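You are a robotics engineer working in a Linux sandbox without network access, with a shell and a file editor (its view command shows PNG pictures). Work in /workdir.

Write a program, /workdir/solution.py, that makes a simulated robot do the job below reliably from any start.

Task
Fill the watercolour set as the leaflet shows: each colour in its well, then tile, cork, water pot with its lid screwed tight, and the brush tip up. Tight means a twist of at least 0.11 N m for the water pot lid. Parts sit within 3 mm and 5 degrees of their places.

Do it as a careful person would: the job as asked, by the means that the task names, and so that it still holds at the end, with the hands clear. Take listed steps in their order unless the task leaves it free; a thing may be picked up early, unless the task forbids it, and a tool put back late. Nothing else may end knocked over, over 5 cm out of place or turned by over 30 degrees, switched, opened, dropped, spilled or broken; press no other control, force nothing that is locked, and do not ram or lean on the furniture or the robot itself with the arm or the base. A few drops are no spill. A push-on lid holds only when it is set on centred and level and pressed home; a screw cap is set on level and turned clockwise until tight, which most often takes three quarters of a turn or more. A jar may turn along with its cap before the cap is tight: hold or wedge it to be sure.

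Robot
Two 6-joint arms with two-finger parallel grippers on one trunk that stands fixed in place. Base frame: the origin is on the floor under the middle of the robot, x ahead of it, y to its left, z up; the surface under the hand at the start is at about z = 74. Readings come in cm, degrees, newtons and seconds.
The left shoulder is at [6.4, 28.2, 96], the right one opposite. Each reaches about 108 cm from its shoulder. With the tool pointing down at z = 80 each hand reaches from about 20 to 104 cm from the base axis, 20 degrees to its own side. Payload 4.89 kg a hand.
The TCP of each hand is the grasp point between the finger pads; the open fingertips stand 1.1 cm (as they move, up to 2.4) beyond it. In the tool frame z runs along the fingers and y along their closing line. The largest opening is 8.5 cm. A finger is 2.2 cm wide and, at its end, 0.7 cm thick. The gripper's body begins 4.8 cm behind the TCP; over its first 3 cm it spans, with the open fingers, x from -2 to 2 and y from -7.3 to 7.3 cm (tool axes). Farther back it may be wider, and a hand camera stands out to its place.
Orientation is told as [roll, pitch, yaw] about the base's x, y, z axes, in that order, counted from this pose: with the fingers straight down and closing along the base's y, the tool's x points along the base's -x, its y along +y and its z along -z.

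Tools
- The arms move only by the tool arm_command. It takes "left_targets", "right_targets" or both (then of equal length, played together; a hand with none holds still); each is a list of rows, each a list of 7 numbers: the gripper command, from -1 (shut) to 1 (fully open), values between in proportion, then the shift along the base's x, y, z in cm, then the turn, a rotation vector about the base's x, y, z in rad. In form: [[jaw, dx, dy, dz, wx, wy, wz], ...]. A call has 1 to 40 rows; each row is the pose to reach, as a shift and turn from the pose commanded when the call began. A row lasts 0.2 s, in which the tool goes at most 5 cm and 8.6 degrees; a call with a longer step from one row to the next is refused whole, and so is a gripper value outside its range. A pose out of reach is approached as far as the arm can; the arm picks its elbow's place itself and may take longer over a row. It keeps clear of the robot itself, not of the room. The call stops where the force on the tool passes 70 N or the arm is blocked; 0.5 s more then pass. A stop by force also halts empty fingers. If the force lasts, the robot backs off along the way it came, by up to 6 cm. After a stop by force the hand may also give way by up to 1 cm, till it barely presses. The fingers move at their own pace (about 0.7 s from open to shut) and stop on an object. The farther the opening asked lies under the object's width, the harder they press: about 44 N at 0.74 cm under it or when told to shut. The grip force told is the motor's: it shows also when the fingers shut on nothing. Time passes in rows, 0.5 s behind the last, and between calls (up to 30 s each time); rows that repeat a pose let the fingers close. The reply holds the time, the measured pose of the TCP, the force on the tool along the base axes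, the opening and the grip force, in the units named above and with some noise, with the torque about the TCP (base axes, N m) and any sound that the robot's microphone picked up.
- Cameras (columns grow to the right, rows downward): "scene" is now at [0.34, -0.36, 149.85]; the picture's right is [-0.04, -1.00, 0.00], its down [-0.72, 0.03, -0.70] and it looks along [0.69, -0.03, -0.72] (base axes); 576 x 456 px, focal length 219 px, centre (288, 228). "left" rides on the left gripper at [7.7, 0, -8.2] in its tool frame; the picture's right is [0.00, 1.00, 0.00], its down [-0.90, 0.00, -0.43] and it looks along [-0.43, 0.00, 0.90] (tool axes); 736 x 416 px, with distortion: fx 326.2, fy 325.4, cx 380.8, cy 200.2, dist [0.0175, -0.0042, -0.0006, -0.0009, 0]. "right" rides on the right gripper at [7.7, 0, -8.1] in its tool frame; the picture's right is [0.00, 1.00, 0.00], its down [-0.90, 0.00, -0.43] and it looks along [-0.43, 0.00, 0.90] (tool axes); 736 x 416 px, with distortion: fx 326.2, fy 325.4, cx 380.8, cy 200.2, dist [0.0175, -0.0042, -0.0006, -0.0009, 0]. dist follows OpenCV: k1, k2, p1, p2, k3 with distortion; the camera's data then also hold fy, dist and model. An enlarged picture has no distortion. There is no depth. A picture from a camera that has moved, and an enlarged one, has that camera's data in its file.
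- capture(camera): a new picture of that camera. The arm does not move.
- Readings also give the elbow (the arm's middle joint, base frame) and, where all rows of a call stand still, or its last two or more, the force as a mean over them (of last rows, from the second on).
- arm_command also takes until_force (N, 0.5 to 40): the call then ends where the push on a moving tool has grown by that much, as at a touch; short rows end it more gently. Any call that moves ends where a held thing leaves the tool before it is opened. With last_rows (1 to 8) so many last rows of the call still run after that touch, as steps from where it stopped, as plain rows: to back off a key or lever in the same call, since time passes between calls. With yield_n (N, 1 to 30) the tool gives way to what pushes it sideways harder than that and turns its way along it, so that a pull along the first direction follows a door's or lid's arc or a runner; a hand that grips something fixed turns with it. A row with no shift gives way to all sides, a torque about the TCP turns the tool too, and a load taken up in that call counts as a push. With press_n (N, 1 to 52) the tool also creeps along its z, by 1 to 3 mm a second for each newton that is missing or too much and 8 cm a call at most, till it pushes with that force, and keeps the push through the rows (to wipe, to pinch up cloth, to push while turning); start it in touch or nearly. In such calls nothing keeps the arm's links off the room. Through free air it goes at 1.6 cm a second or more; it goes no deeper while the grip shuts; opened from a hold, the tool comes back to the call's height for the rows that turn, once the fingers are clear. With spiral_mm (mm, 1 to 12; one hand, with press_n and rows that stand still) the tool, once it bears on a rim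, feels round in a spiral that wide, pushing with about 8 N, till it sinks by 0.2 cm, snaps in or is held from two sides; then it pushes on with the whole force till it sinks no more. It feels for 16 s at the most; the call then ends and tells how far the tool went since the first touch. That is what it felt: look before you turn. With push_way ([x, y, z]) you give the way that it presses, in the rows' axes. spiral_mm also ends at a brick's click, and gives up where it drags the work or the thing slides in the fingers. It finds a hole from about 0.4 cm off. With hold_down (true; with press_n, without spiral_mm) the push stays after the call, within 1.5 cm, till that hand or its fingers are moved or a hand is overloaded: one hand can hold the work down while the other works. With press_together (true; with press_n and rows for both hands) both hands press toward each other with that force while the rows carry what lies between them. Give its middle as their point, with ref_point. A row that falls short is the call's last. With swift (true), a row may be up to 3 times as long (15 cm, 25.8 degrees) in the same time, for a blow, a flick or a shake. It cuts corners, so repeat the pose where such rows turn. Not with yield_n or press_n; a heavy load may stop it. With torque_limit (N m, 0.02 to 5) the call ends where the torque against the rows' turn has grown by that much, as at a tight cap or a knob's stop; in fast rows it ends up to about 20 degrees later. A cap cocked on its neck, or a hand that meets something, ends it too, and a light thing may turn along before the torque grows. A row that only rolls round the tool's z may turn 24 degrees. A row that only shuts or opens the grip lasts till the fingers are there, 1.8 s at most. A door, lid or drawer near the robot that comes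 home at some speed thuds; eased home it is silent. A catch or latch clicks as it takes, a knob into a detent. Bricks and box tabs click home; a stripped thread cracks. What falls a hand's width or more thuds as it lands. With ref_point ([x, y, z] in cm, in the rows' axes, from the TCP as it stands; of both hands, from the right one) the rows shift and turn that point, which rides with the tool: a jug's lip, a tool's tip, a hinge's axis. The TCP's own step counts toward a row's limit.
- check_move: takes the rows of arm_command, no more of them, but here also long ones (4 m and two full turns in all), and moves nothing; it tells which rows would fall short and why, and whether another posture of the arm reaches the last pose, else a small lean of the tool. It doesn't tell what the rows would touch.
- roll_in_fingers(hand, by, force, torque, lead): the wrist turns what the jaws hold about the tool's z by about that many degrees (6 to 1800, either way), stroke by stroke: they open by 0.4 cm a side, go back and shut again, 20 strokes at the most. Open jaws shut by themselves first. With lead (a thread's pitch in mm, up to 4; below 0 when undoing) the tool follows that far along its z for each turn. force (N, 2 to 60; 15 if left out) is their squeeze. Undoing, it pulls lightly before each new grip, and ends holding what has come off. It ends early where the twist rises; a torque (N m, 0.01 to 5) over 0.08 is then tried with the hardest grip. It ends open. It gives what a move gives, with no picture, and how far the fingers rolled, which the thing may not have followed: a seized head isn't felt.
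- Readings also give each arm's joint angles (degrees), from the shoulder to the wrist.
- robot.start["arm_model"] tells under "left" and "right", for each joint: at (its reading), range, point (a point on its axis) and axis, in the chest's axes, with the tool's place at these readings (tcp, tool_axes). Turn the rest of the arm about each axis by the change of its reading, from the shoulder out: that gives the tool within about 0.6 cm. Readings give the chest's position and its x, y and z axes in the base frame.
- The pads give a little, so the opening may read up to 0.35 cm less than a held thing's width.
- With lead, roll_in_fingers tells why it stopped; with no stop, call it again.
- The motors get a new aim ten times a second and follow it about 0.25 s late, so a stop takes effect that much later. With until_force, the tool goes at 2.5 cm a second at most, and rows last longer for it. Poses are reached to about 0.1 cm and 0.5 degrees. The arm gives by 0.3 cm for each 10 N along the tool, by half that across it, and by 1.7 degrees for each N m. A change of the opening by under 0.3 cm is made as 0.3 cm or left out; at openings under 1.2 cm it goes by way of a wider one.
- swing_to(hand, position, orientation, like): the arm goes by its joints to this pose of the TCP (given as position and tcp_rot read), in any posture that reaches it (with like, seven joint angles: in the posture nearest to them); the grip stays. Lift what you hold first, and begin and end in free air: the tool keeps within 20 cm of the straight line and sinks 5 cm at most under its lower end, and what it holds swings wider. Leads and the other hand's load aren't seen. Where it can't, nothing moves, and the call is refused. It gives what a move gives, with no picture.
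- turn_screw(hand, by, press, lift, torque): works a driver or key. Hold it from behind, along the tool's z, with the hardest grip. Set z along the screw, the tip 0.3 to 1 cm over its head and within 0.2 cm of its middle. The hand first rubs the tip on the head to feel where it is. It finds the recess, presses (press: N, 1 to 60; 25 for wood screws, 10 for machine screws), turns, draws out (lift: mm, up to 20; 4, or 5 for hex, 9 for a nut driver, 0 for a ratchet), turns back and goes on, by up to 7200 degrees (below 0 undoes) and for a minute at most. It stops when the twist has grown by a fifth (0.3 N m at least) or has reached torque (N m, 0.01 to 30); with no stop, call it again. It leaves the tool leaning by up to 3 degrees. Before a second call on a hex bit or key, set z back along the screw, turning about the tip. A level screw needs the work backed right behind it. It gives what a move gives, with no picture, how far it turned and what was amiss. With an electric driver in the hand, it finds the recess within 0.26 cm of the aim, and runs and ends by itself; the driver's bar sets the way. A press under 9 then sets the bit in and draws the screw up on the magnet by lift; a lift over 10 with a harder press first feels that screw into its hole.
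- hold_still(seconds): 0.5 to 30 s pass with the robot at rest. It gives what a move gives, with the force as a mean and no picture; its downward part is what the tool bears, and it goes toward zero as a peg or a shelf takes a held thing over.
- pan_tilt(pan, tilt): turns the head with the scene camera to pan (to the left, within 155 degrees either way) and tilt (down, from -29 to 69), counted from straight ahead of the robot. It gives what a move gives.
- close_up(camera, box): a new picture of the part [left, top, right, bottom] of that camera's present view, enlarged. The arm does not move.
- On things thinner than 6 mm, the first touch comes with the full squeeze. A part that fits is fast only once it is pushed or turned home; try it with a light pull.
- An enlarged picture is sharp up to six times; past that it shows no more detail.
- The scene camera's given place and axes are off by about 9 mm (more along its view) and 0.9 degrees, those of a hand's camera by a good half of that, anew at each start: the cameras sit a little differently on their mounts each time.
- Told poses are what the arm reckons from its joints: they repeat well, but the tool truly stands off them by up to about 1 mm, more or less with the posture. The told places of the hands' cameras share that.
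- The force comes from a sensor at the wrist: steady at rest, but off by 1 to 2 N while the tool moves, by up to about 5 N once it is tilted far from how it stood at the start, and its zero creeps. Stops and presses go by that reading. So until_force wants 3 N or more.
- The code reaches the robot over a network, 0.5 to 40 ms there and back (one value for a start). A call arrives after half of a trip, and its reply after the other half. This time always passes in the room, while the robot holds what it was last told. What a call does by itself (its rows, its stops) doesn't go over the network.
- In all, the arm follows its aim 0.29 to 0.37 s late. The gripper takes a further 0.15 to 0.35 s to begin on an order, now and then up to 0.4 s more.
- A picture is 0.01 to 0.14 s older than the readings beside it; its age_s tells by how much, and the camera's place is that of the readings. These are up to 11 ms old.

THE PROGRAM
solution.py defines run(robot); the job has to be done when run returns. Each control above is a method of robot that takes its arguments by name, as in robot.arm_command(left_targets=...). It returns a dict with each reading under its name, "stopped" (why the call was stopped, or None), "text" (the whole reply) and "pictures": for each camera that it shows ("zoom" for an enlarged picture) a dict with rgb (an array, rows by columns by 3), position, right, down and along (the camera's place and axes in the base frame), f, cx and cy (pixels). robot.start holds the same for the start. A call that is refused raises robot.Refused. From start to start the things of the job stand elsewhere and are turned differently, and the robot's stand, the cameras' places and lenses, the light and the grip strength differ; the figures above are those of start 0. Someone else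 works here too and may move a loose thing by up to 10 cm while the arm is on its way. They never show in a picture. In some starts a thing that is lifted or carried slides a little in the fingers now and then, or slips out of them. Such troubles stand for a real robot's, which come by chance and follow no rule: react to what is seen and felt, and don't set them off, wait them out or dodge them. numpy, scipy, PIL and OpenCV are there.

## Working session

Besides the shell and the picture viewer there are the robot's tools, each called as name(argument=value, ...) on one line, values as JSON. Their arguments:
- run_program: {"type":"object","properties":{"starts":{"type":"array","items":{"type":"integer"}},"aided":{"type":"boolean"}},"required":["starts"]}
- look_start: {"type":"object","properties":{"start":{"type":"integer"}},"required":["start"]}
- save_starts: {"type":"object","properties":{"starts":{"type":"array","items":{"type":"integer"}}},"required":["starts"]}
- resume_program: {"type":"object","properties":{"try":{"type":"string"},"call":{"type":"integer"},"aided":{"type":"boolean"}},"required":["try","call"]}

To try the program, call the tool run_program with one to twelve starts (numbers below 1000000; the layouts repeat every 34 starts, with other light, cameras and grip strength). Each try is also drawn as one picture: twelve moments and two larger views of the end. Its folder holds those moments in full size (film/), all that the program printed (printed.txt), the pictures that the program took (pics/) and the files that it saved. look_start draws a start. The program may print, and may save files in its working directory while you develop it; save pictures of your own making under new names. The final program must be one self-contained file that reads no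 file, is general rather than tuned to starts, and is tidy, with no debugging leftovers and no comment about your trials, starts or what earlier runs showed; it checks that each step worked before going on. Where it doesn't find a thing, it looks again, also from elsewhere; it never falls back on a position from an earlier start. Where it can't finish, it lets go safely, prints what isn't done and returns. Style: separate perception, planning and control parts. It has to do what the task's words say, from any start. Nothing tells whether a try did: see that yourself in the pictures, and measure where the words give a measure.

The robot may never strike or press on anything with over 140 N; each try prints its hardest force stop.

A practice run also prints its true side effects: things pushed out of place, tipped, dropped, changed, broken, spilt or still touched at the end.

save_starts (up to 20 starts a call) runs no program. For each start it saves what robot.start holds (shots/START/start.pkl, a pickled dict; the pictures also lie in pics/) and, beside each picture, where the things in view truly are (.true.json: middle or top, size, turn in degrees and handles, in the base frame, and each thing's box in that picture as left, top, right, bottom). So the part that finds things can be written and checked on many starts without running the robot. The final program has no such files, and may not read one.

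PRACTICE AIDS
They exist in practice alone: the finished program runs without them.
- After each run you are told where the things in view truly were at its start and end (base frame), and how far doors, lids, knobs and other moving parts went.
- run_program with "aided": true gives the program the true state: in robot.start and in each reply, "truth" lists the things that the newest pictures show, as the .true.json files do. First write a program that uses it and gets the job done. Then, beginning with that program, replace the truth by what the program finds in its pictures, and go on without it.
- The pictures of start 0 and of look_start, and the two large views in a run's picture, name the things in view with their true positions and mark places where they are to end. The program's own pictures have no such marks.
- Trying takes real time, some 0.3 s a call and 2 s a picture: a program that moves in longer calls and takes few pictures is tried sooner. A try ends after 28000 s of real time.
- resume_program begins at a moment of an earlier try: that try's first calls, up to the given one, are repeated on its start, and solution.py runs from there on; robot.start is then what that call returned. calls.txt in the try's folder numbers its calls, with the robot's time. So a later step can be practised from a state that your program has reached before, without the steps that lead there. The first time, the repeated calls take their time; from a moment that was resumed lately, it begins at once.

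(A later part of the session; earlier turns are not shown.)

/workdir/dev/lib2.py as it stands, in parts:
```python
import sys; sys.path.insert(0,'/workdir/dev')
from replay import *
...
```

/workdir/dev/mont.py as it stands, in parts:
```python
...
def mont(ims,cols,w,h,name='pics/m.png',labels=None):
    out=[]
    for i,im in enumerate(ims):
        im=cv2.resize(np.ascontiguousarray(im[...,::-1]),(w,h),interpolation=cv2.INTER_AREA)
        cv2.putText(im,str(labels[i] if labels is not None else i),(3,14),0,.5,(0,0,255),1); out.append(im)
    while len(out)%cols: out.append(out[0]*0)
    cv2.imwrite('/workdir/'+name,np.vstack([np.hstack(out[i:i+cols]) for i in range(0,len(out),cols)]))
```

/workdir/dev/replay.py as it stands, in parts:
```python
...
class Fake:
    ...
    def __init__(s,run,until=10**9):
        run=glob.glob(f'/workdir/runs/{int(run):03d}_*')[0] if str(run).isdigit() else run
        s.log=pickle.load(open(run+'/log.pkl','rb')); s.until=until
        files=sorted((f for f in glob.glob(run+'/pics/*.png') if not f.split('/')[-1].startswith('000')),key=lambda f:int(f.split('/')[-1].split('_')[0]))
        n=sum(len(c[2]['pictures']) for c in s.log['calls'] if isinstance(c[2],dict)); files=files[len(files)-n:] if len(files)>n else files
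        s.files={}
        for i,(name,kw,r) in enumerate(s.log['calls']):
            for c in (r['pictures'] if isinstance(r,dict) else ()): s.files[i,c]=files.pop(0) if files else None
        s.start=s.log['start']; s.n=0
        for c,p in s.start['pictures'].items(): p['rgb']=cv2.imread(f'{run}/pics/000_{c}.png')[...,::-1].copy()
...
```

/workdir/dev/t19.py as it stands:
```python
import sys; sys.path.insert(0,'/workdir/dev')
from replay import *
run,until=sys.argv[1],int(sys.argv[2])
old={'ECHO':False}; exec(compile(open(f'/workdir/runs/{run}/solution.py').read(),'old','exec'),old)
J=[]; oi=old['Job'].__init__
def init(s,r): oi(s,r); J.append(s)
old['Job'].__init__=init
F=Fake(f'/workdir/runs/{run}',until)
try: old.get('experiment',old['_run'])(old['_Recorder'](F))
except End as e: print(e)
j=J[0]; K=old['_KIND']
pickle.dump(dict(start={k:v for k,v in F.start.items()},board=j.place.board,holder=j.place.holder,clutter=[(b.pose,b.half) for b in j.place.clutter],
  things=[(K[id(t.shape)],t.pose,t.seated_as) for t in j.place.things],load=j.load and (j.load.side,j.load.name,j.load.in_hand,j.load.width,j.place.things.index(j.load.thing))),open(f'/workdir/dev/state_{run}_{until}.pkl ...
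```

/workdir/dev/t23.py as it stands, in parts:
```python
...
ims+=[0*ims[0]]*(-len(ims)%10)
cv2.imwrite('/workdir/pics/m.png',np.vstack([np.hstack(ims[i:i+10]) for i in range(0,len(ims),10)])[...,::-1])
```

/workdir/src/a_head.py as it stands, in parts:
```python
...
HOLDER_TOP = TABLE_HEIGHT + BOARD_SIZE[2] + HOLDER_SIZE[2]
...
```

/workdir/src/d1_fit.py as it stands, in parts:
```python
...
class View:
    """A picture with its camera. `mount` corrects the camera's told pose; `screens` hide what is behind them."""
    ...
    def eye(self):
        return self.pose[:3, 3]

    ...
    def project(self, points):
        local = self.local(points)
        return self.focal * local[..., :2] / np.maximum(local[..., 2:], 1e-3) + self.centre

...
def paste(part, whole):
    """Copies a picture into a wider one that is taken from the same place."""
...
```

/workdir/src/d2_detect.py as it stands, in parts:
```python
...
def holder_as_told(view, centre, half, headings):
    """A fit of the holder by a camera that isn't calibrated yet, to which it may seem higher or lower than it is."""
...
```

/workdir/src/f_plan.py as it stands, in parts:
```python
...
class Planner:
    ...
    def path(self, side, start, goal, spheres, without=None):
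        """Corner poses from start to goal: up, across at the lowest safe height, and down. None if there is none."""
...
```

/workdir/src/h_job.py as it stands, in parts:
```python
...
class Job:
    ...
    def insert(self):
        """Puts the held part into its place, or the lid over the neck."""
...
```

run_program(starts=[1000,1001,1002,1003,1004,1005,1006,1007,1008,1009,1010,1011])

```text
start 1000: the program ran to its end; ended at 649 s after 351 calls; force stops 0; side effects: none; picture: runs/023_start1000/film.png
truly, at the start (base frame, cm): pan holder middle [69.6, -17.0, 76.0], turned -90.0 degrees; yellow paint pan middle [50.5, -44.4, 74.8], turned 63.0 degrees; orange paint pan middle [80.1, 24.0, 75.4], turned -45.0 degrees; red paint pan middle [69.3, -42.0, 75.7], turned 31.0 degrees; pink paint pan middle [53.2, -17.3, 74.8], turned -101.0 degrees; purple paint pan middle [45.9, -28.6, 74.8], turned -68.0 degrees; blue paint pan middle [57.8, 22.4, 75.7], turned 125.0 degrees; teal paint pan middle [73.6, 5.2, 75.7], turned 160.0 degrees; green paint pan middle [57.9, -43.7, 75.7], turned 0.0 degrees; brown paint pan middle [70.0, 18.4, 75.7], turned 101.0 degrees; beige paint pan middle [66.3, -59.8, 74.8], turned 11.0 degrees; grey paint pan middle [74.6, -35.4, 75.7], turned -160.0 degrees; black paint pan middle [65.8, 9.9, 75.7], turned 159.0 degrees; mixing tile middle [90.1, 10.7, 75.4], turned 104.0 degrees; cork dabbing block middle [81.6, 5.7, 76.0], turned -35.0 degrees; square water pot middle [73.8, -58.6, 76.7], turned 47.0 degrees
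truly, at the end (base frame, cm): pan holder middle [69.7, -17.0, 76.0], turned -90.0 degrees; yellow paint pan middle [76.1, -6.0, 77.2], turned 90.0 degrees; orange paint pan middle [76.1, -10.4, 77.2], turned -90.0 degrees; red paint pan middle [76.1, -14.8, 77.2], turned 90.0 degrees; pink paint pan middle [76.1, -19.2, 77.2], turned -90.0 degrees; purple paint pan middle [76.0, -23.6, 77.2], turned -90.0 degrees; blue paint pan middle [76.1, -27.9, 77.2], turned 90.0 degrees; teal paint pan middle [70.5, -6.0, 77.2], turned 91.0 degrees; green paint pan middle [70.4, -10.4, 77.2], turned 90.0 degrees; brown paint pan middle [70.5, -14.8, 77.2], turned 90.0 degrees; beige paint pan middle [70.5, -19.2, 77.2], turned 90.0 degrees; grey paint pan middle [70.5, -23.6, 77.2], turned -90.0 degrees; black paint pan middle [70.5, -28.0, 77.2], turned 91.0 degrees; mixing tile middle [64.1, -8.8, 77.2], turned 90.0 degrees; cork dabbing block middle [64.1, -17.2, 77.5], turned -90.0 degrees; square water pot middle [64.1, -23.6, 78.4], turned 89.0 degrees
lid: the hand didn't arrive (stopped in row 24 (right hand): the held thing left the tool; the commanded pose is now the measured one); looking again
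The set is filled.

start 1001: the program ran to its end; ended at 716 s after 402 calls; force stops 0; side effects: none; picture: runs/023_start1001/film.png
truly, at the start (base frame, cm): pan holder middle [59.6, -12.0, 76.0], turned -90.0 degrees; yellow paint pan middle [47.9, -38.0, 75.7], turned 115.0 degrees; orange paint pan middle [61.2, 27.4, 75.7], turned -4.0 degrees; red paint pan middle [59.6, -45.7, 75.7], turned -102.0 degrees; pink paint pan middle [41.2, 10.0, 74.8], turned 79.0 degrees; purple paint pan middle [53.8, -40.0, 75.7], turned 157.0 degrees; blue paint pan middle [47.1, 24.3, 75.5], turned 56.0 degrees; teal paint pan middle [73.7, -0.6, 75.7], turned -85.0 degrees; green paint pan middle [53.0, -49.5, 75.7], turned -47.0 degrees; brown paint pan middle [60.1, 19.6, 75.7], turned 60.0 degrees; beige paint pan middle [63.0, -33.9, 75.7], turned -64.0 degrees; grey paint pan middle [74.1, -27.3, 75.7], turned -23.0 degrees; black paint pan middle [49.0, 17.6, 75.7], turned 145.0 degrees; mixing tile middle [73.8, 21.3, 75.7], turned -24.0 degrees; cork dabbing block middle [60.8, 9.9, 76.0], turned 117.0 degrees; square water pot middle [70.7, -51.3, 76.9], turned 84.0 degrees
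truly, at the end (base frame, cm): pan holder middle [59.6, -11.9, 76.0], turned -90.0 degrees; yellow paint pan middle [65.9, -1.0, 77.2], turned 90.0 degrees; orange paint pan middle [66.0, -5.3, 77.2], turned -90.0 degrees; red paint pan middle [66.0, -9.8, 77.2], turned -90.0 degrees; pink paint pan middle [65.9, -14.1, 77.2], turned 90.0 degrees; purple paint pan middle [65.9, -18.5, 77.2], turned 90.0 degrees; blue paint pan middle [66.0, -23.0, 77.2], turned 90.0 degrees; teal paint pan middle [60.4, -0.9, 77.2], turned -90.0 degrees; green paint pan middle [60.4, -5.3, 77.2], turned -90.0 degrees; brown paint pan middle [60.4, -9.8, 77.2], turned 90.0 degrees; beige paint pan middle [60.3, -14.1, 77.2], turned -90.0 degrees; grey paint pan middle [60.3, -18.6, 77.2], turned -91.0 degrees; black paint pan middle [60.3, -22.9, 77.2], turned 89.0 degrees; mixing tile middle [54.0, -3.8, 77.2], turned -90.0 degrees; cork dabbing block middle [53.9, -12.1, 77.5], turned 90.0 degrees; square water pot middle [53.9, -18.5, 78.4], turned 89.0 degrees
blue: the hand didn't arrive (stopped in row 16 (right hand): the held thing left the tool; the commanded pose is now the measured one); looking again
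teal: the part isn't where it was measured; looking again
The set is filled.

start 1002: the program ran to its end; ended at 635 s after 360 calls; force stops 0; side effects: none; picture: runs/023_start1002/film.png
truly, at the start (base frame, cm): pan holder middle [59.6, -12.0, 76.0], turned -90.0 degrees; yellow paint pan middle [50.4, -37.1, 75.7], turned -66.0 degrees; orange paint pan middle [77.0, 26.5, 75.7], turned -95.0 degrees; red paint pan middle [75.4, -44.0, 75.7], turned -154.0 degrees; pink paint pan middle [43.4, -2.8, 74.8], turned -32.0 degrees; purple paint pan middle [51.4, -45.3, 75.7], turned 53.0 degrees; blue paint pan middle [47.9, 13.1, 75.7], turned 135.0 degrees; teal paint pan middle [75.3, 8.3, 75.7], turned -166.0 degrees; green paint pan middle [43.8, -26.6, 74.8], turned 169.0 degrees; brown paint pan middle [66.0, 21.6, 75.7], turned 1.0 degrees; beige paint pan middle [62.0, -42.6, 75.7], turned -3.0 degrees; grey paint pan middle [73.7, -27.0, 75.7], turned 24.0 degrees; black paint pan middle [46.5, 21.8, 75.3], turned -86.0 degrees; mixing tile middle [76.7, 18.8, 75.7], turned -41.0 degrees; cork dabbing block middle [73.8, 0.5, 76.0], turned 109.0 degrees; square water pot middle [78.2, -37.6, 76.9], turned -6.0 degrees
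truly, at the end (base frame, cm): pan holder middle [59.6, -11.9, 76.0], turned -90.0 degrees; yellow paint pan middle [66.0, -1.0, 77.2], turned -90.0 degrees; orange paint pan middle [66.1, -5.4, 77.2], turned -90.0 degrees; red paint pan middle [66.0, -9.8, 77.2], turned -90.0 degrees; pink paint pan middle [66.0, -14.2, 77.2], turned -90.0 degrees; purple paint pan middle [66.0, -18.6, 77.2], turned 90.0 degrees; blue paint pan middle [66.0, -22.9, 77.2], turned 91.0 degrees; teal paint pan middle [60.4, -0.9, 77.2], turned 90.0 degrees; green paint pan middle [60.4, -5.4, 77.2], turned 90.0 degrees; brown paint pan middle [60.4, -9.8, 77.2], turned -90.0 degrees; beige paint pan middle [60.4, -14.2, 77.2], turned 90.0 degrees; grey paint pan middle [60.4, -18.5, 77.2], turned 90.0 degrees; black paint pan middle [60.4, -22.9, 77.2], turned -90.0 degrees; mixing tile middle [54.0, -3.7, 77.2], turned -90.0 degrees; cork dabbing block middle [54.0, -12.1, 77.5], turned 90.0 degrees; square water pot middle [54.0, -18.5, 78.4], turned -1.0 degrees
red: the part isn't where it was measured; looking again
The set is filled.

start 1003: the program ran to its end; ended at 667 s after 382 calls; force stops 0; side effects: none; picture: runs/023_start1003/film.png
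truly, at the start (base frame, cm): pan holder middle [59.6, -12.0, 76.0], turned -90.0 degrees; yellow paint pan middle [53.5, -32.8, 75.7], turned 46.0 degrees; orange paint pan middle [66.2, 22.1, 75.7], turned 5.0 degrees; red paint pan middle [80.0, -37.0, 75.3], turned 123.0 degrees; pink paint pan middle [51.9, 10.1, 75.7], turned -6.0 degrees; purple paint pan middle [42.5, -37.9, 74.8], turned 88.0 degrees; blue paint pan middle [58.7, 12.4, 75.7], turned -104.0 degrees; teal paint pan middle [75.0, -0.3, 75.7], turned 151.0 degrees; green paint pan middle [37.4, -24.6, 74.8], turned -66.0 degrees; brown paint pan middle [78.4, 16.0, 75.7], turned -60.0 degrees; beige paint pan middle [59.0, -54.5, 74.8], turned -107.0 degrees; grey paint pan middle [73.0, -22.7, 75.7], turned 136.0 degrees; black paint pan middle [49.0, 23.2, 75.7], turned 89.0 degrees; mixing tile middle [70.8, 29.4, 75.4], turned -174.0 degrees; cork dabbing block middle [69.1, 7.7, 76.0], turned 44.0 degrees; square water pot middle [69.2, -51.1, 76.9], turned 115.0 degrees
truly, at the end (base frame, cm): pan holder middle [59.7, -12.0, 76.0], turned -90.0 degrees; yellow paint pan middle [66.1, -1.0, 77.2], turned 90.0 degrees; orange paint pan middle [66.0, -5.4, 77.2], turned -90.0 degrees; red paint pan middle [66.0, -9.8, 77.2], turned 90.0 degrees; pink paint pan middle [66.0, -14.2, 77.2], turned -90.0 degrees; purple paint pan middle [66.0, -18.6, 77.2], turned 89.0 degrees; blue paint pan middle [66.1, -23.0, 77.2], turned -90.0 degrees; teal paint pan middle [60.5, -1.0, 77.2], turned 90.0 degrees; green paint pan middle [60.5, -5.4, 77.2], turned -91.0 degrees; brown paint pan middle [60.5, -9.8, 77.2], turned -90.0 degrees; beige paint pan middle [60.5, -14.2, 77.2], turned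 -90.0 degrees; grey paint pan middle [60.4, -18.6, 77.2], turned 90.0 degrees; black paint pan middle [60.5, -23.0, 77.2], turned 90.0 degrees; mixing tile middle [54.1, -3.8, 77.2], turned 90.0 degrees; cork dabbing block middle [54.0, -12.2, 77.5], turned 90.0 degrees; square water pot middle [54.1, -18.6, 78.4], turned 89.0 degrees
black: the part has slipped out; looking again
cork: the hand didn't arrive (stopped in row 4 (left hand): the held thing left the tool; the commanded pose is now the measured one); looking again
The set is filled.

start 1004: the program ran to its end; ended at 672 s after 377 calls; force stops 0; side effects: none; picture: runs/023_start1004/film.png
truly, at the start (base frame, cm): pan holder middle [69.6, -17.0, 76.0], turned -90.0 degrees; yellow paint pan middle [46.8, -50.6, 74.8], turned 44.0 degrees; orange paint pan middle [72.9, 17.4, 75.7], turned -144.0 degrees; red paint pan middle [77.6, -59.5, 74.8], turned 64.0 degrees; pink paint pan middle [52.2, 5.2, 74.8], turned 40.0 degrees; purple paint pan middle [49.8, -36.3, 74.8], turned -140.0 degrees; blue paint pan middle [56.5, 17.7, 75.4], turned -69.0 degrees; teal paint pan middle [85.1, -8.2, 75.7], turned -159.0 degrees; green paint pan middle [50.1, -29.8, 74.8], turned 76.0 degrees; brown paint pan middle [70.6, 10.5, 75.7], turned -82.0 degrees; beige paint pan middle [84.7, -44.6, 75.7], turned -95.0 degrees; grey paint pan middle [85.2, -32.4, 75.7], turned -37.0 degrees; black paint pan middle [64.6, 13.2, 75.7], turned 170.0 degrees; mixing tile middle [89.9, 14.2, 75.4], turned -95.0 degrees; cork dabbing block middle [85.2, -1.5, 76.0], turned -108.0 degrees; square water pot middle [88.1, -51.8, 76.9], turned -103.0 degrees
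truly, at the end (base frame, cm): pan holder middle [69.6, -17.1, 76.0], turned -90.0 degrees; yellow paint pan middle [76.0, -6.1, 77.2], turned 90.0 degrees; orange paint pan middle [76.0, -10.5, 77.2], turned -90.0 degrees; red paint pan middle [76.0, -14.9, 77.2], turned 90.0 degrees; pink paint pan middle [76.0, -19.3, 77.2], turned 90.0 degrees; purple paint pan middle [76.0, -23.7, 77.2], turned -90.0 degrees; blue paint pan middle [76.0, -28.1, 77.2], turned -89.0 degrees; teal paint pan middle [70.4, -6.1, 77.2], turned -90.0 degrees; green paint pan middle [70.4, -10.5, 77.2], turned 90.0 degrees; brown paint pan middle [70.4, -14.9, 77.2], turned -90.0 degrees; beige paint pan middle [70.4, -19.3, 77.2], turned -90.0 degrees; grey paint pan middle [70.4, -23.7, 77.2], turned -90.0 degrees; black paint pan middle [70.5, -28.1, 77.2], turned 90.0 degrees; mixing tile middle [64.0, -8.9, 77.2], turned 90.0 degrees; cork dabbing block middle [64.0, -17.3, 77.5], turned -90.0 degrees; square water pot middle [64.0, -23.7, 78.4], turned -91.0 degrees
red: the part isn't where it was measured; looking again
The set is filled.

start 1005: the program ran to its end; ended at 657 s after 344 calls; force stops 0; side effects: none; picture: runs/023_start1005/film.png
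truly, at the start (base frame, cm): pan holder middle [74.6, -12.0, 76.0], turned -90.0 degrees; yellow paint pan middle [48.3, -34.6, 74.8], turned 0.0 degrees; orange paint pan middle [80.2, 27.8, 75.7], turned 125.0 degrees; red paint pan middle [83.4, -35.0, 75.7], turned 168.0 degrees; pink paint pan middle [59.5, 6.2, 74.8], turned -161.0 degrees; purple paint pan middle [69.7, -36.3, 75.7], turned 112.0 degrees; blue paint pan middle [46.9, 15.3, 74.8], turned 69.0 degrees; teal paint pan middle [80.3, 6.5, 75.7], turned -141.0 degrees; green paint pan middle [60.7, -34.1, 75.3], turned 67.0 degrees; brown paint pan middle [69.4, 30.2, 74.8], turned -77.0 degrees; beige paint pan middle [79.8, -44.9, 75.7], turned 42.0 degrees; grey paint pan middle [75.6, -32.0, 75.7], turned -91.0 degrees; black paint pan middle [62.0, 13.3, 75.5], turned 45.0 degrees; mixing tile middle [95.1, 20.4, 75.5], turned 143.0 degrees; cork dabbing block middle [89.2, -24.1, 76.0], turned -99.0 degrees; square water pot middle [89.5, -49.2, 76.9], turned 164.0 degrees
truly, at the end (base frame, cm): pan holder middle [74.6, -12.0, 76.0], turned -90.0 degrees; yellow paint pan middle [81.0, -1.0, 77.2], turned 90.0 degrees; orange paint pan middle [81.0, -5.4, 77.2], turned 90.0 degrees; red paint pan middle [81.0, -9.8, 77.2], turned 90.0 degrees; pink paint pan middle [81.0, -14.2, 77.2], turned -90.0 degrees; purple paint pan middle [81.0, -18.6, 77.2], turned 90.0 degrees; blue paint pan middle [81.0, -23.0, 77.2], turned 89.0 degrees; teal paint pan middle [75.4, -1.0, 77.2], turned -90.0 degrees; green paint pan middle [75.4, -5.4, 77.2], turned 90.0 degrees; brown paint pan middle [75.4, -9.8, 77.2], turned -90.0 degrees; beige paint pan middle [75.4, -14.2, 77.2], turned 90.0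 degrees; grey paint pan middle [75.4, -18.6, 77.2], turned -90.0 degrees; black paint pan middle [75.4, -23.0, 77.2], turned 90.0 degrees; mixing tile middle [69.0, -3.8, 77.2], turned 90.0 degrees; cork dabbing block middle [68.9, -12.2, 77.5], turned -90.0 degrees; square water pot middle [69.0, -18.6, 78.4], turned 179.0 degrees
cork: the part isn't where it was measured; looking again
The set is filled.

start 1006: the program ran to its end; ended at 739 s after 381 calls; force stops 0; side effects: none; picture: runs/023_start1006/film.png
truly, at the start (base frame, cm): pan holder middle [79.7, -18.8, 76.0], turned 91.0 degrees; yellow paint pan middle [65.8, -24.9, 75.3], turned 43.0 degrees; orange paint pan middle [90.8, 29.2, 75.2], turned -94.0 degrees; red paint pan middle [81.0, -53.1, 75.3], turned -178.0 degrees; pink paint pan middle [54.0, -7.9, 74.8], turned 157.0 degrees; purple paint pan middle [73.3, -37.0, 75.7], turned 67.0 degrees; blue paint pan middle [71.7, 19.4, 75.7], turned 152.0 degrees; teal paint pan middle [80.2, 9.2, 75.7], turned 121.0 degrees; green paint pan middle [62.6, -32.4, 74.8], turned 175.0 degrees; brown paint pan middle [81.1, 18.2, 75.7], turned 74.0 degrees; beige paint pan middle [67.6, -54.3, 74.8], turned 94.0 degrees; grey paint pan middle [93.7, -22.4, 75.7], turned -72.0 degrees; black paint pan middle [56.1, 18.6, 74.8], turned -137.0 degrees; mixing tile middle [98.0, 16.7, 75.7], turned -141.0 degrees; cork dabbing block middle [93.2, 1.5, 76.0], turned -16.0 degrees; square water pot middle [89.1, -38.1, 76.9], turned 14.0 degrees
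truly, at the end (base frame, cm): pan holder middle [79.8, -18.7, 76.0], turned 91.0 degrees; yellow paint pan middle [73.6, -29.8, 77.2], turned 91.0 degrees; orange paint pan middle [73.5, -25.4, 77.2], turned 91.0 degrees; red paint pan middle [73.4, -21.0, 77.2], turned -88.0 degrees; pink paint pan middle [73.3, -16.7, 77.2], turned 91.0 degrees; purple paint pan middle [73.2, -12.3, 77.2], turned 91.0 degrees; blue paint pan middle [73.2, -7.8, 77.2], turned 91.0 degrees; teal paint pan middle [79.2, -29.7, 77.2], turned 91.0 degrees; green paint pan middle [79.1, -25.3, 77.2], turned 91.0 degrees; brown paint pan middle [79.0, -20.9, 77.2], turned 91.0 degrees; beige paint pan middle [78.9, -16.5, 77.2], turned 91.0 degrees; grey paint pan middle [78.8, -12.2, 77.2], turned -89.0 degrees; black paint pan middle [78.8, -7.8, 77.2], turned -89.0 degrees; mixing tile middle [85.5, -26.8, 77.2], turned -89.0 degrees; cork dabbing block middle [85.3, -18.4, 77.5], turned -88.0 degrees; square water pot middle [85.2, -12.0, 78.4], turned 0.0 degrees
blue: the part isn't where it was measured; looking again
The set is filled.

start 1007: the program ran to its end; ended at 632 s after 347 calls; force stops 0; side effects: none; picture: runs/023_start1007/film.png
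truly, at the start (base frame, cm): pan holder middle [69.6, -22.0, 76.0], turned -90.0 degrees; yellow paint pan middle [52.2, -40.5, 74.8], turned -53.0 degrees; orange paint pan middle [70.6, 13.0, 75.7], turned -82.0 degrees; red paint pan middle [57.1, -64.0, 74.8], turned 45.0 degrees; pink paint pan middle [57.7, 0.1, 75.7], turned -158.0 degrees; purple paint pan middle [59.5, -41.5, 75.7], turned -45.0 degrees; blue paint pan middle [63.2, 19.1, 75.4], turned -62.0 degrees; teal paint pan middle [85.2, -5.8, 75.7], turned 93.0 degrees; green paint pan middle [48.2, -52.9, 74.8], turned -25.0 degrees; brown paint pan middle [74.4, 20.4, 74.8], turned 101.0 degrees; beige paint pan middle [77.0, -52.5, 75.7], turned -8.0 degrees; grey paint pan middle [84.0, -34.4, 75.7], turned 65.0 degrees; black paint pan middle [56.2, 12.8, 75.3], turned -43.0 degrees; mixing tile middle [82.5, 14.9, 75.7], turned -94.0 degrees; cork dabbing block middle [79.3, 0.0, 76.0], turned 77.0 degrees; square water pot middle [90.0, -48.1, 76.7], turned -24.0 degrees
truly, at the end (base frame, cm): pan holder middle [69.6, -22.0, 76.0], turned -90.0 degrees; yellow paint pan middle [76.1, -11.0, 77.2], turned -90.0 degrees; orange paint pan middle [76.1, -15.4, 77.2], turned -90.0 degrees; red paint pan middle [76.0, -19.8, 77.2], turned 90.0 degrees; pink paint pan middle [76.0, -24.2, 77.2], turned 91.0 degrees; purple paint pan middle [76.1, -28.5, 77.2], turned -90.0 degrees; blue paint pan middle [76.0, -33.0, 77.2], turned -90.0 degrees; teal paint pan middle [70.4, -11.0, 77.2], turned 90.0 degrees; green paint pan middle [70.4, -15.4, 77.2], turned 90.0 degrees; brown paint pan middle [70.5, -19.8, 77.2], turned 90.0 degrees; beige paint pan middle [70.4, -24.1, 77.2], turned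 90.0 degrees; grey paint pan middle [70.5, -28.6, 77.2], turned 90.0 degrees; black paint pan middle [70.4, -33.0, 77.2], turned -90.0 degrees; mixing tile middle [64.0, -13.8, 77.2], turned -90.0 degrees; cork dabbing block middle [64.0, -22.2, 77.5], turned 90.0 degrees; square water pot middle [64.0, -28.6, 78.4], turned -91.0 degrees
orange: the part isn't where it was measured; looking again
The set is filled.

start 1008: the program ran to its end; ended at 648 s after 353 calls; force stops 0; side effects: none; picture: runs/023_start1008/film.png
truly, at the start (base frame, cm): pan holder middle [69.6, -17.0, 76.0], turned -90.0 degrees; yellow paint pan middle [53.0, -38.9, 74.8], turned -33.0 degrees; orange paint pan middle [68.6, 24.6, 75.3], turned -55.0 degrees; red paint pan middle [70.5, -51.1, 75.7], turned 21.0 degrees; pink paint pan middle [56.4, -19.0, 75.3], turned 155.0 degrees; purple paint pan middle [50.1, -47.9, 74.8], turned -152.0 degrees; blue paint pan middle [56.2, 13.0, 75.3], turned 114.0 degrees; teal paint pan middle [75.7, 2.9, 75.7], turned -159.0 degrees; green paint pan middle [56.5, -47.2, 75.4], turned -60.0 degrees; brown paint pan middle [79.2, 24.7, 75.3], turned -32.0 degrees; beige paint pan middle [78.8, -40.1, 75.7], turned -126.0 degrees; grey paint pan middle [70.7, -35.3, 75.7], turned -107.0 degrees; black paint pan middle [58.7, 20.8, 75.7], turned -131.0 degrees; mixing tile middle [85.7, 14.1, 75.7], turned 8.0 degrees; cork dabbing block middle [85.2, 4.2, 76.0], turned 12.0 degrees; square water pot middle [82.2, -56.4, 76.9], turned -12.0 degrees
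truly, at the end (base frame, cm): pan holder middle [69.7, -16.9, 76.0], turned -90.0 degrees; yellow paint pan middle [76.1, -5.9, 77.2], turned -90.0 degrees; orange paint pan middle [76.1, -10.4, 77.2], turned -90.0 degrees; red paint pan middle [76.1, -14.8, 77.2], turned 90.0 degrees; pink paint pan middle [76.1, -19.2, 77.2], turned 90.0 degrees; purple paint pan middle [76.1, -23.5, 77.2], turned -90.0 degrees; blue paint pan middle [76.1, -27.9, 77.2], turned 90.0 degrees; teal paint pan middle [70.5, -5.9, 77.2], turned 90.0 degrees; green paint pan middle [70.4, -10.4, 77.2], turned -90.0 degrees; brown paint pan middle [70.4, -14.7, 77.2], turned -90.0 degrees; beige paint pan middle [70.5, -19.2, 77.2], turned -90.0 degrees; grey paint pan middle [70.5, -23.6, 77.2], turned -90.0 degrees; black paint pan middle [70.5, -28.0, 77.2], turned -89.0 degrees; mixing tile middle [64.1, -8.8, 77.2], turned -90.0 degrees; cork dabbing block middle [64.0, -17.2, 77.5], turned 90.0 degrees; square water pot middle [64.1, -23.6, 78.4], turned -1.0 degrees
red: the part isn't where it was measured; looking again
The set is filled.

start 1009: the program ran to its end; ended at 731 s after 375 calls; force stops 0; side effects: none; picture: runs/023_start1009/film.png
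truly, at the start (base frame, cm): pan holder middle [69.6, -12.0, 76.0], turned -90.0 degrees; yellow paint pan middle [59.8, -38.5, 75.7], turned 39.0 degrees; orange paint pan middle [89.8, 15.4, 75.2], turned 0.0 degrees; red paint pan middle [74.0, -54.9, 74.8], turned 46.0 degrees; pink paint pan middle [59.4, 7.6, 75.7], turned -168.0 degrees; purple paint pan middle [62.3, -45.3, 75.7], turned -148.0 degrees; blue paint pan middle [62.0, 15.6, 75.7], turned -52.0 degrees; teal paint pan middle [74.1, 6.2, 75.7], turned -93.0 degrees; green paint pan middle [51.8, -30.7, 74.8], turned 138.0 degrees; brown paint pan middle [83.4, 15.1, 75.7], turned -2.0 degrees; beige paint pan middle [83.6, -40.0, 75.7], turned -9.0 degrees; grey paint pan middle [83.8, -33.3, 75.7], turned 3.0 degrees; black paint pan middle [56.8, 29.3, 75.3], turned -145.0 degrees; mixing tile middle [80.5, 29.6, 75.4], turned -28.0 degrees; cork dabbing block middle [85.6, -0.1, 76.0], turned -158.0 degrees; square water pot middle [77.1, -33.5, 76.9], turned 97.0 degrees
truly, at the end (base frame, cm): pan holder middle [69.7, -11.9, 76.0], turned -90.0 degrees; yellow paint pan middle [76.0, -1.0, 77.2], turned 90.0 degrees; orange paint pan middle [76.1, -5.3, 77.2], turned -90.0 degrees; red paint pan middle [76.0, -9.7, 77.2], turned 90.0 degrees; pink paint pan middle [76.0, -14.2, 77.2], turned 90.0 degrees; purple paint pan middle [76.0, -18.5, 77.2], turned -90.0 degrees; blue paint pan middle [76.1, -23.0, 77.2], turned -90.0 degrees; teal paint pan middle [70.4, -1.0, 77.2], turned -90.0 degrees; green paint pan middle [70.4, -5.3, 77.2], turned 90.0 degrees; brown paint pan middle [70.5, -9.7, 77.2], turned 90.0 degrees; beige paint pan middle [70.4, -14.2, 77.2], turned -90.0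 degrees; grey paint pan middle [70.4, -18.5, 77.2], turned 90.0 degrees; black paint pan middle [70.5, -23.0, 77.2], turned 90.0 degrees; mixing tile middle [64.0, -3.7, 77.2], turned -90.0 degrees; cork dabbing block middle [64.0, -12.2, 77.5], turned -90.0 degrees; square water pot middle [64.1, -18.6, 78.4], turned 89.0 degrees
pink: the part isn't where it was measured; looking again
The set is filled.

start 1010: the program ran to its end; ended at 649 s after 342 calls; force stops 0; side effects: none; picture: runs/023_start1010/film.png
truly, at the start (base frame, cm): pan holder middle [74.6, -17.0, 76.0], turned -90.0 degrees; yellow paint pan middle [61.6, -50.1, 75.2], turned 0.0 degrees; orange paint pan middle [69.2, 25.9, 74.8], turned -33.0 degrees; red paint pan middle [71.7, -59.5, 74.8], turned -32.0 degrees; pink paint pan middle [50.2, -3.6, 74.8], turned 41.0 degrees; purple paint pan middle [59.2, -32.6, 74.8], turned 172.0 degrees; blue paint pan middle [66.4, 16.6, 75.7], turned -35.0 degrees; teal paint pan middle [78.7, 6.2, 75.7], turned -127.0 degrees; green paint pan middle [55.4, -47.5, 74.8], turned 37.0 degrees; brown paint pan middle [78.9, 11.6, 75.7], turned -109.0 degrees; beige paint pan middle [79.7, -59.4, 74.8], turned -131.0 degrees; grey paint pan middle [75.6, -37.0, 75.7], turned -91.0 degrees; black paint pan middle [52.3, 12.8, 74.8], turned -147.0 degrees; mixing tile middle [88.4, 16.9, 75.7], turned -50.0 degrees; cork dabbing block middle [90.2, 3.7, 76.0], turned -17.0 degrees; square water pot middle [88.4, -49.3, 76.9], turned -176.0 degrees
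truly, at the end (base frame, cm): pan holder middle [74.6, -16.9, 76.0], turned -90.0 degrees; yellow paint pan middle [81.0, -5.9, 77.2], turned 90.0 degrees; orange paint pan middle [81.1, -10.3, 77.2], turned -91.0 degrees; red paint pan middle [81.0, -14.8, 77.2], turned -90.0 degrees; pink paint pan middle [81.0, -19.1, 77.2], turned 90.0 degrees; purple paint pan middle [81.0, -23.6, 77.2], turned 89.0 degrees; blue paint pan middle [81.0, -27.9, 77.2], turned -90.0 degrees; teal paint pan middle [75.5, -5.9, 77.2], turned -91.0 degrees; green paint pan middle [75.4, -10.3, 77.2], turned 90.0 degrees; brown paint pan middle [75.4, -14.7, 77.2], turned -90.0 degrees; beige paint pan middle [75.4, -19.1, 77.2], turned -90.0 degrees; grey paint pan middle [75.4, -23.5, 77.2], turned -91.0 degrees; black paint pan middle [75.4, -27.9, 77.2], turned 89.0 degrees; mixing tile middle [69.0, -8.7, 77.2], turned -90.0 degrees; cork dabbing block middle [68.9, -17.0, 77.5], turned -90.0 degrees; square water pot middle [69.0, -23.5, 78.4], turned 179.0 degrees
brown: the part isn't where it was measured; looking again
The set is filled.

start 1011: the program ran to its end; ended at 706 s after 376 calls; force stops 0; side effects: none; picture: runs/023_start1011/film.png
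truly, at the start (base frame, cm): pan holder middle [79.6, -22.0, 76.0], turned -90.0 degrees; yellow paint pan middle [55.7, -35.5, 74.8], turned 54.0 degrees; orange paint pan middle [97.0, 15.7, 75.7], turned 176.0 degrees; red paint pan middle [93.9, -50.1, 75.7], turned -72.0 degrees; pink paint pan middle [59.1, -6.7, 74.8], turned -36.0 degrees; purple paint pan middle [52.9, -53.3, 74.8], turned -45.0 degrees; blue paint pan middle [77.1, 15.9, 75.7], turned -122.0 degrees; teal paint pan middle [85.6, 0.0, 75.7], turned 63.0 degrees; green paint pan middle [72.2, -41.5, 75.7], turned -83.0 degrees; brown paint pan middle [90.0, 15.4, 75.7], turned 164.0 degrees; beige paint pan middle [79.7, -60.3, 75.7], turned 21.0 degrees; grey paint pan middle [80.6, -42.0, 75.7], turned -91.0 degrees; black paint pan middle [66.9, 4.9, 75.4], turned -92.0 degrees; mixing tile middle [99.7, 7.9, 75.4], turned -87.0 degrees; cork dabbing block middle [94.2, -7.2, 76.0], turned 149.0 degrees; square water pot middle [85.3, -53.3, 76.9], turned -69.0 degrees
truly, at the end (base frame, cm): pan holder middle [79.6, -22.0, 76.0], turned -90.0 degrees; yellow paint pan middle [86.0, -11.0, 77.2], turned 90.0 degrees; orange paint pan middle [86.1, -15.5, 77.2], turned 90.0 degrees; red paint pan middle [86.1, -19.8, 77.2], turned -90.0 degrees; pink paint pan middle [86.1, -24.2, 77.2], turned -90.0 degrees; purple paint pan middle [86.0, -28.6, 77.2], turned -90.0 degrees; blue paint pan middle [86.1, -33.0, 77.2], turned -90.0 degrees; teal paint pan middle [80.4, -11.0, 77.2], turned 90.0 degrees; green paint pan middle [80.4, -15.4, 77.2], turned -89.0 degrees; brown paint pan middle [80.5, -19.8, 77.2], turned 90.0 degrees; beige paint pan middle [80.5, -24.2, 77.2],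 turned 90.0 degrees; grey paint pan middle [80.5, -28.6, 77.2], turned -90.0 degrees; black paint pan middle [80.5, -33.0, 77.2], turned -90.0 degrees; mixing tile middle [74.0, -13.8, 77.2], turned -90.0 degrees; cork dabbing block middle [74.0, -22.2, 77.5], turned 90.0 degrees; square water pot middle [74.0, -28.6, 78.4], turned -91.0 degrees
The set is filled.
```

```bash
cd /workdir; ls runs/023_start1000 runs/023_start1000/film; ls runs/023_start1000/pics | tail -5; tail -45 runs/023_start1000/calls.txt | cut -c1-220
```

```text
runs/023_start1000:
calls.txt
film
film.png
pics
printed.txt
solution.py

runs/023_start1000/film:
00_0s.png
01_16s.png
02_65s.png
03_90s.png
04_116s.png
05_172s.png
06_217s.png
07_303s.png
08_377s.png
09_473s.png
10_643s.png
11_649s.png
394_zoom.png
395_zoom.json
395_zoom.png
396_zoom.json
396_zoom.png
307 564.8 s arm_command
308 568.1 s arm_command
309 569.8 s arm_command
310 574.5 s arm_command
311 579.0 s arm_command
312 580.7 s arm_command
313 589.2 s arm_command
314 597.6 s arm_command
315 600.4 s arm_command
316 601.5 s arm_command
317 602.5 s arm_command
318 603.6 s arm_command
319 604.7 s arm_command
320 605.8 s arm_command
321 606.9 s arm_command
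322 608.0 s arm_command
323 610.1 s arm_command
324 611.8 s arm_command
325 611.8 s capture
326 616.4 s arm_command
327 616.4 s close_up
328 620.1 s arm_command
329 620.2 s close_up
330 622.8 s arm_command
331 622.9 s close_up
332 625.6 s arm_command
333 627.5 s arm_command
334 629.0 s arm_command
335 635.0 s arm_command
336 635.0 s capture
337 641.3 s arm_command
338 643.0 s arm_command
339 644.7 s arm_command
340 644.8 s capture
341 648.7 s arm_command
342 648.7 s capture
343 648.8 s close_up
344 648.8 s close_up
345 648.9 s close_up
346 649.0 s close_up
347 649.1 s close_up
348 649.1 s close_up
349 649.2 s close_up
350 649.3 s close_up
351 649.4 s close_up
```

View /workdir/runs/023_start1000/film.png

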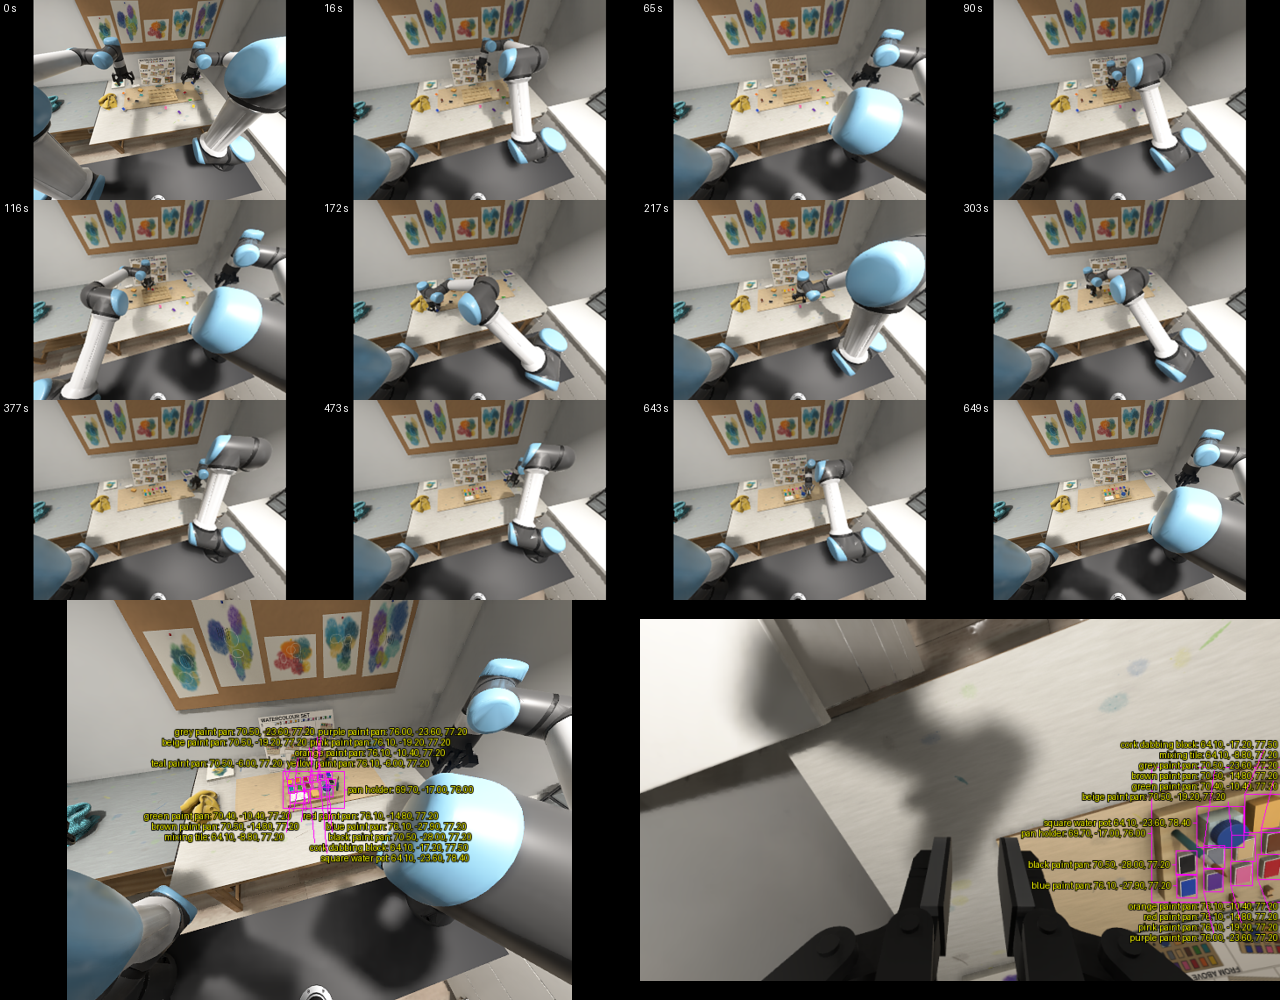

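```bash
cd /workdir && cat > dev/ends.py <<'EOF'
"stitches the last overview of each try of a run, cropped to the holder; also the last hand picture"
import sys,glob,json,cv2,numpy as np
sys.path.insert(0,'/workdir/dev')
from lib2 import *
ims=[];hands=[]
for d in sorted(glob.glob(f'/workdir/runs/{sys.argv[1]}_*')):
    fs=sorted(glob.glob(d+'/pics/*.png'),key=lambda f:int(f.split('/')[-1].split('_')[0]))
    i=max(k for k,f in enumerate(fs) if f.endswith('_scene.png'))
    def load(f):
        j=json.load(open(f[:-4]+'.json')); j['rgb']=cv2.imread(f)[...,::-1].copy(); return j
    s=load(fs[i]); parts=[load(f) for f in fs[i+1:]]
    k=parts[0]['f']/s['f']
    whole=dict(s,f=s['f']*k,cx=s['cx']*k,cy=s['cy']*k,rgb=np.zeros((int(456*k),int(576*k),3),np.uint8))
    for p in parts: paste(p,whole)
    v=View(whole,'scene',np.eye(4))
    fit=holder_as_told(v,np.array([70,-15,HOLDER_TOP]),(15,12),[-2,0,2,178,180,182]) if 0 else None
    im=whole['rgb'].astype(int); sat=((im.max(2)-im.min(2))>70)&((im[...,2]>im[...,0]+20)|(im[...,1]>im[...,0]+20))
    c=v.project(np.array([70,-15,78.])); m=np.zeros_like(sat); m[int(c[1])-150:int(c[1])+170,int(c[0])-300:int(c[0])+300]=1
    ys,xs=np.nonzero(sat&m); c=((np.percentile(xs,3)+np.percentile(xs,97))/2,np.median(ys)-15)
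    crop=cv2.getRectSubPix(whole['rgb'],(500,340),(float(c[0]),float(c[1])))
    cv2.putText(crop,d.split('start')[-1],(40,20),0,.7,(0,255,0),2); ims.append(crop)
    h=load(fs[i-1])['rgb']; cv2.putText(h,d.split('start')[-1],(40,25),0,.9,(0,255,0),2); hands.append(h)
mont(hands,3,600,340); import shutil; shutil.copy('/workdir/pics/m.png','/workdir/pics/hands.png')
mont(ims,3,600,408)
EOF
python3 dev/ends.py 023
```

```text
(no output)
```

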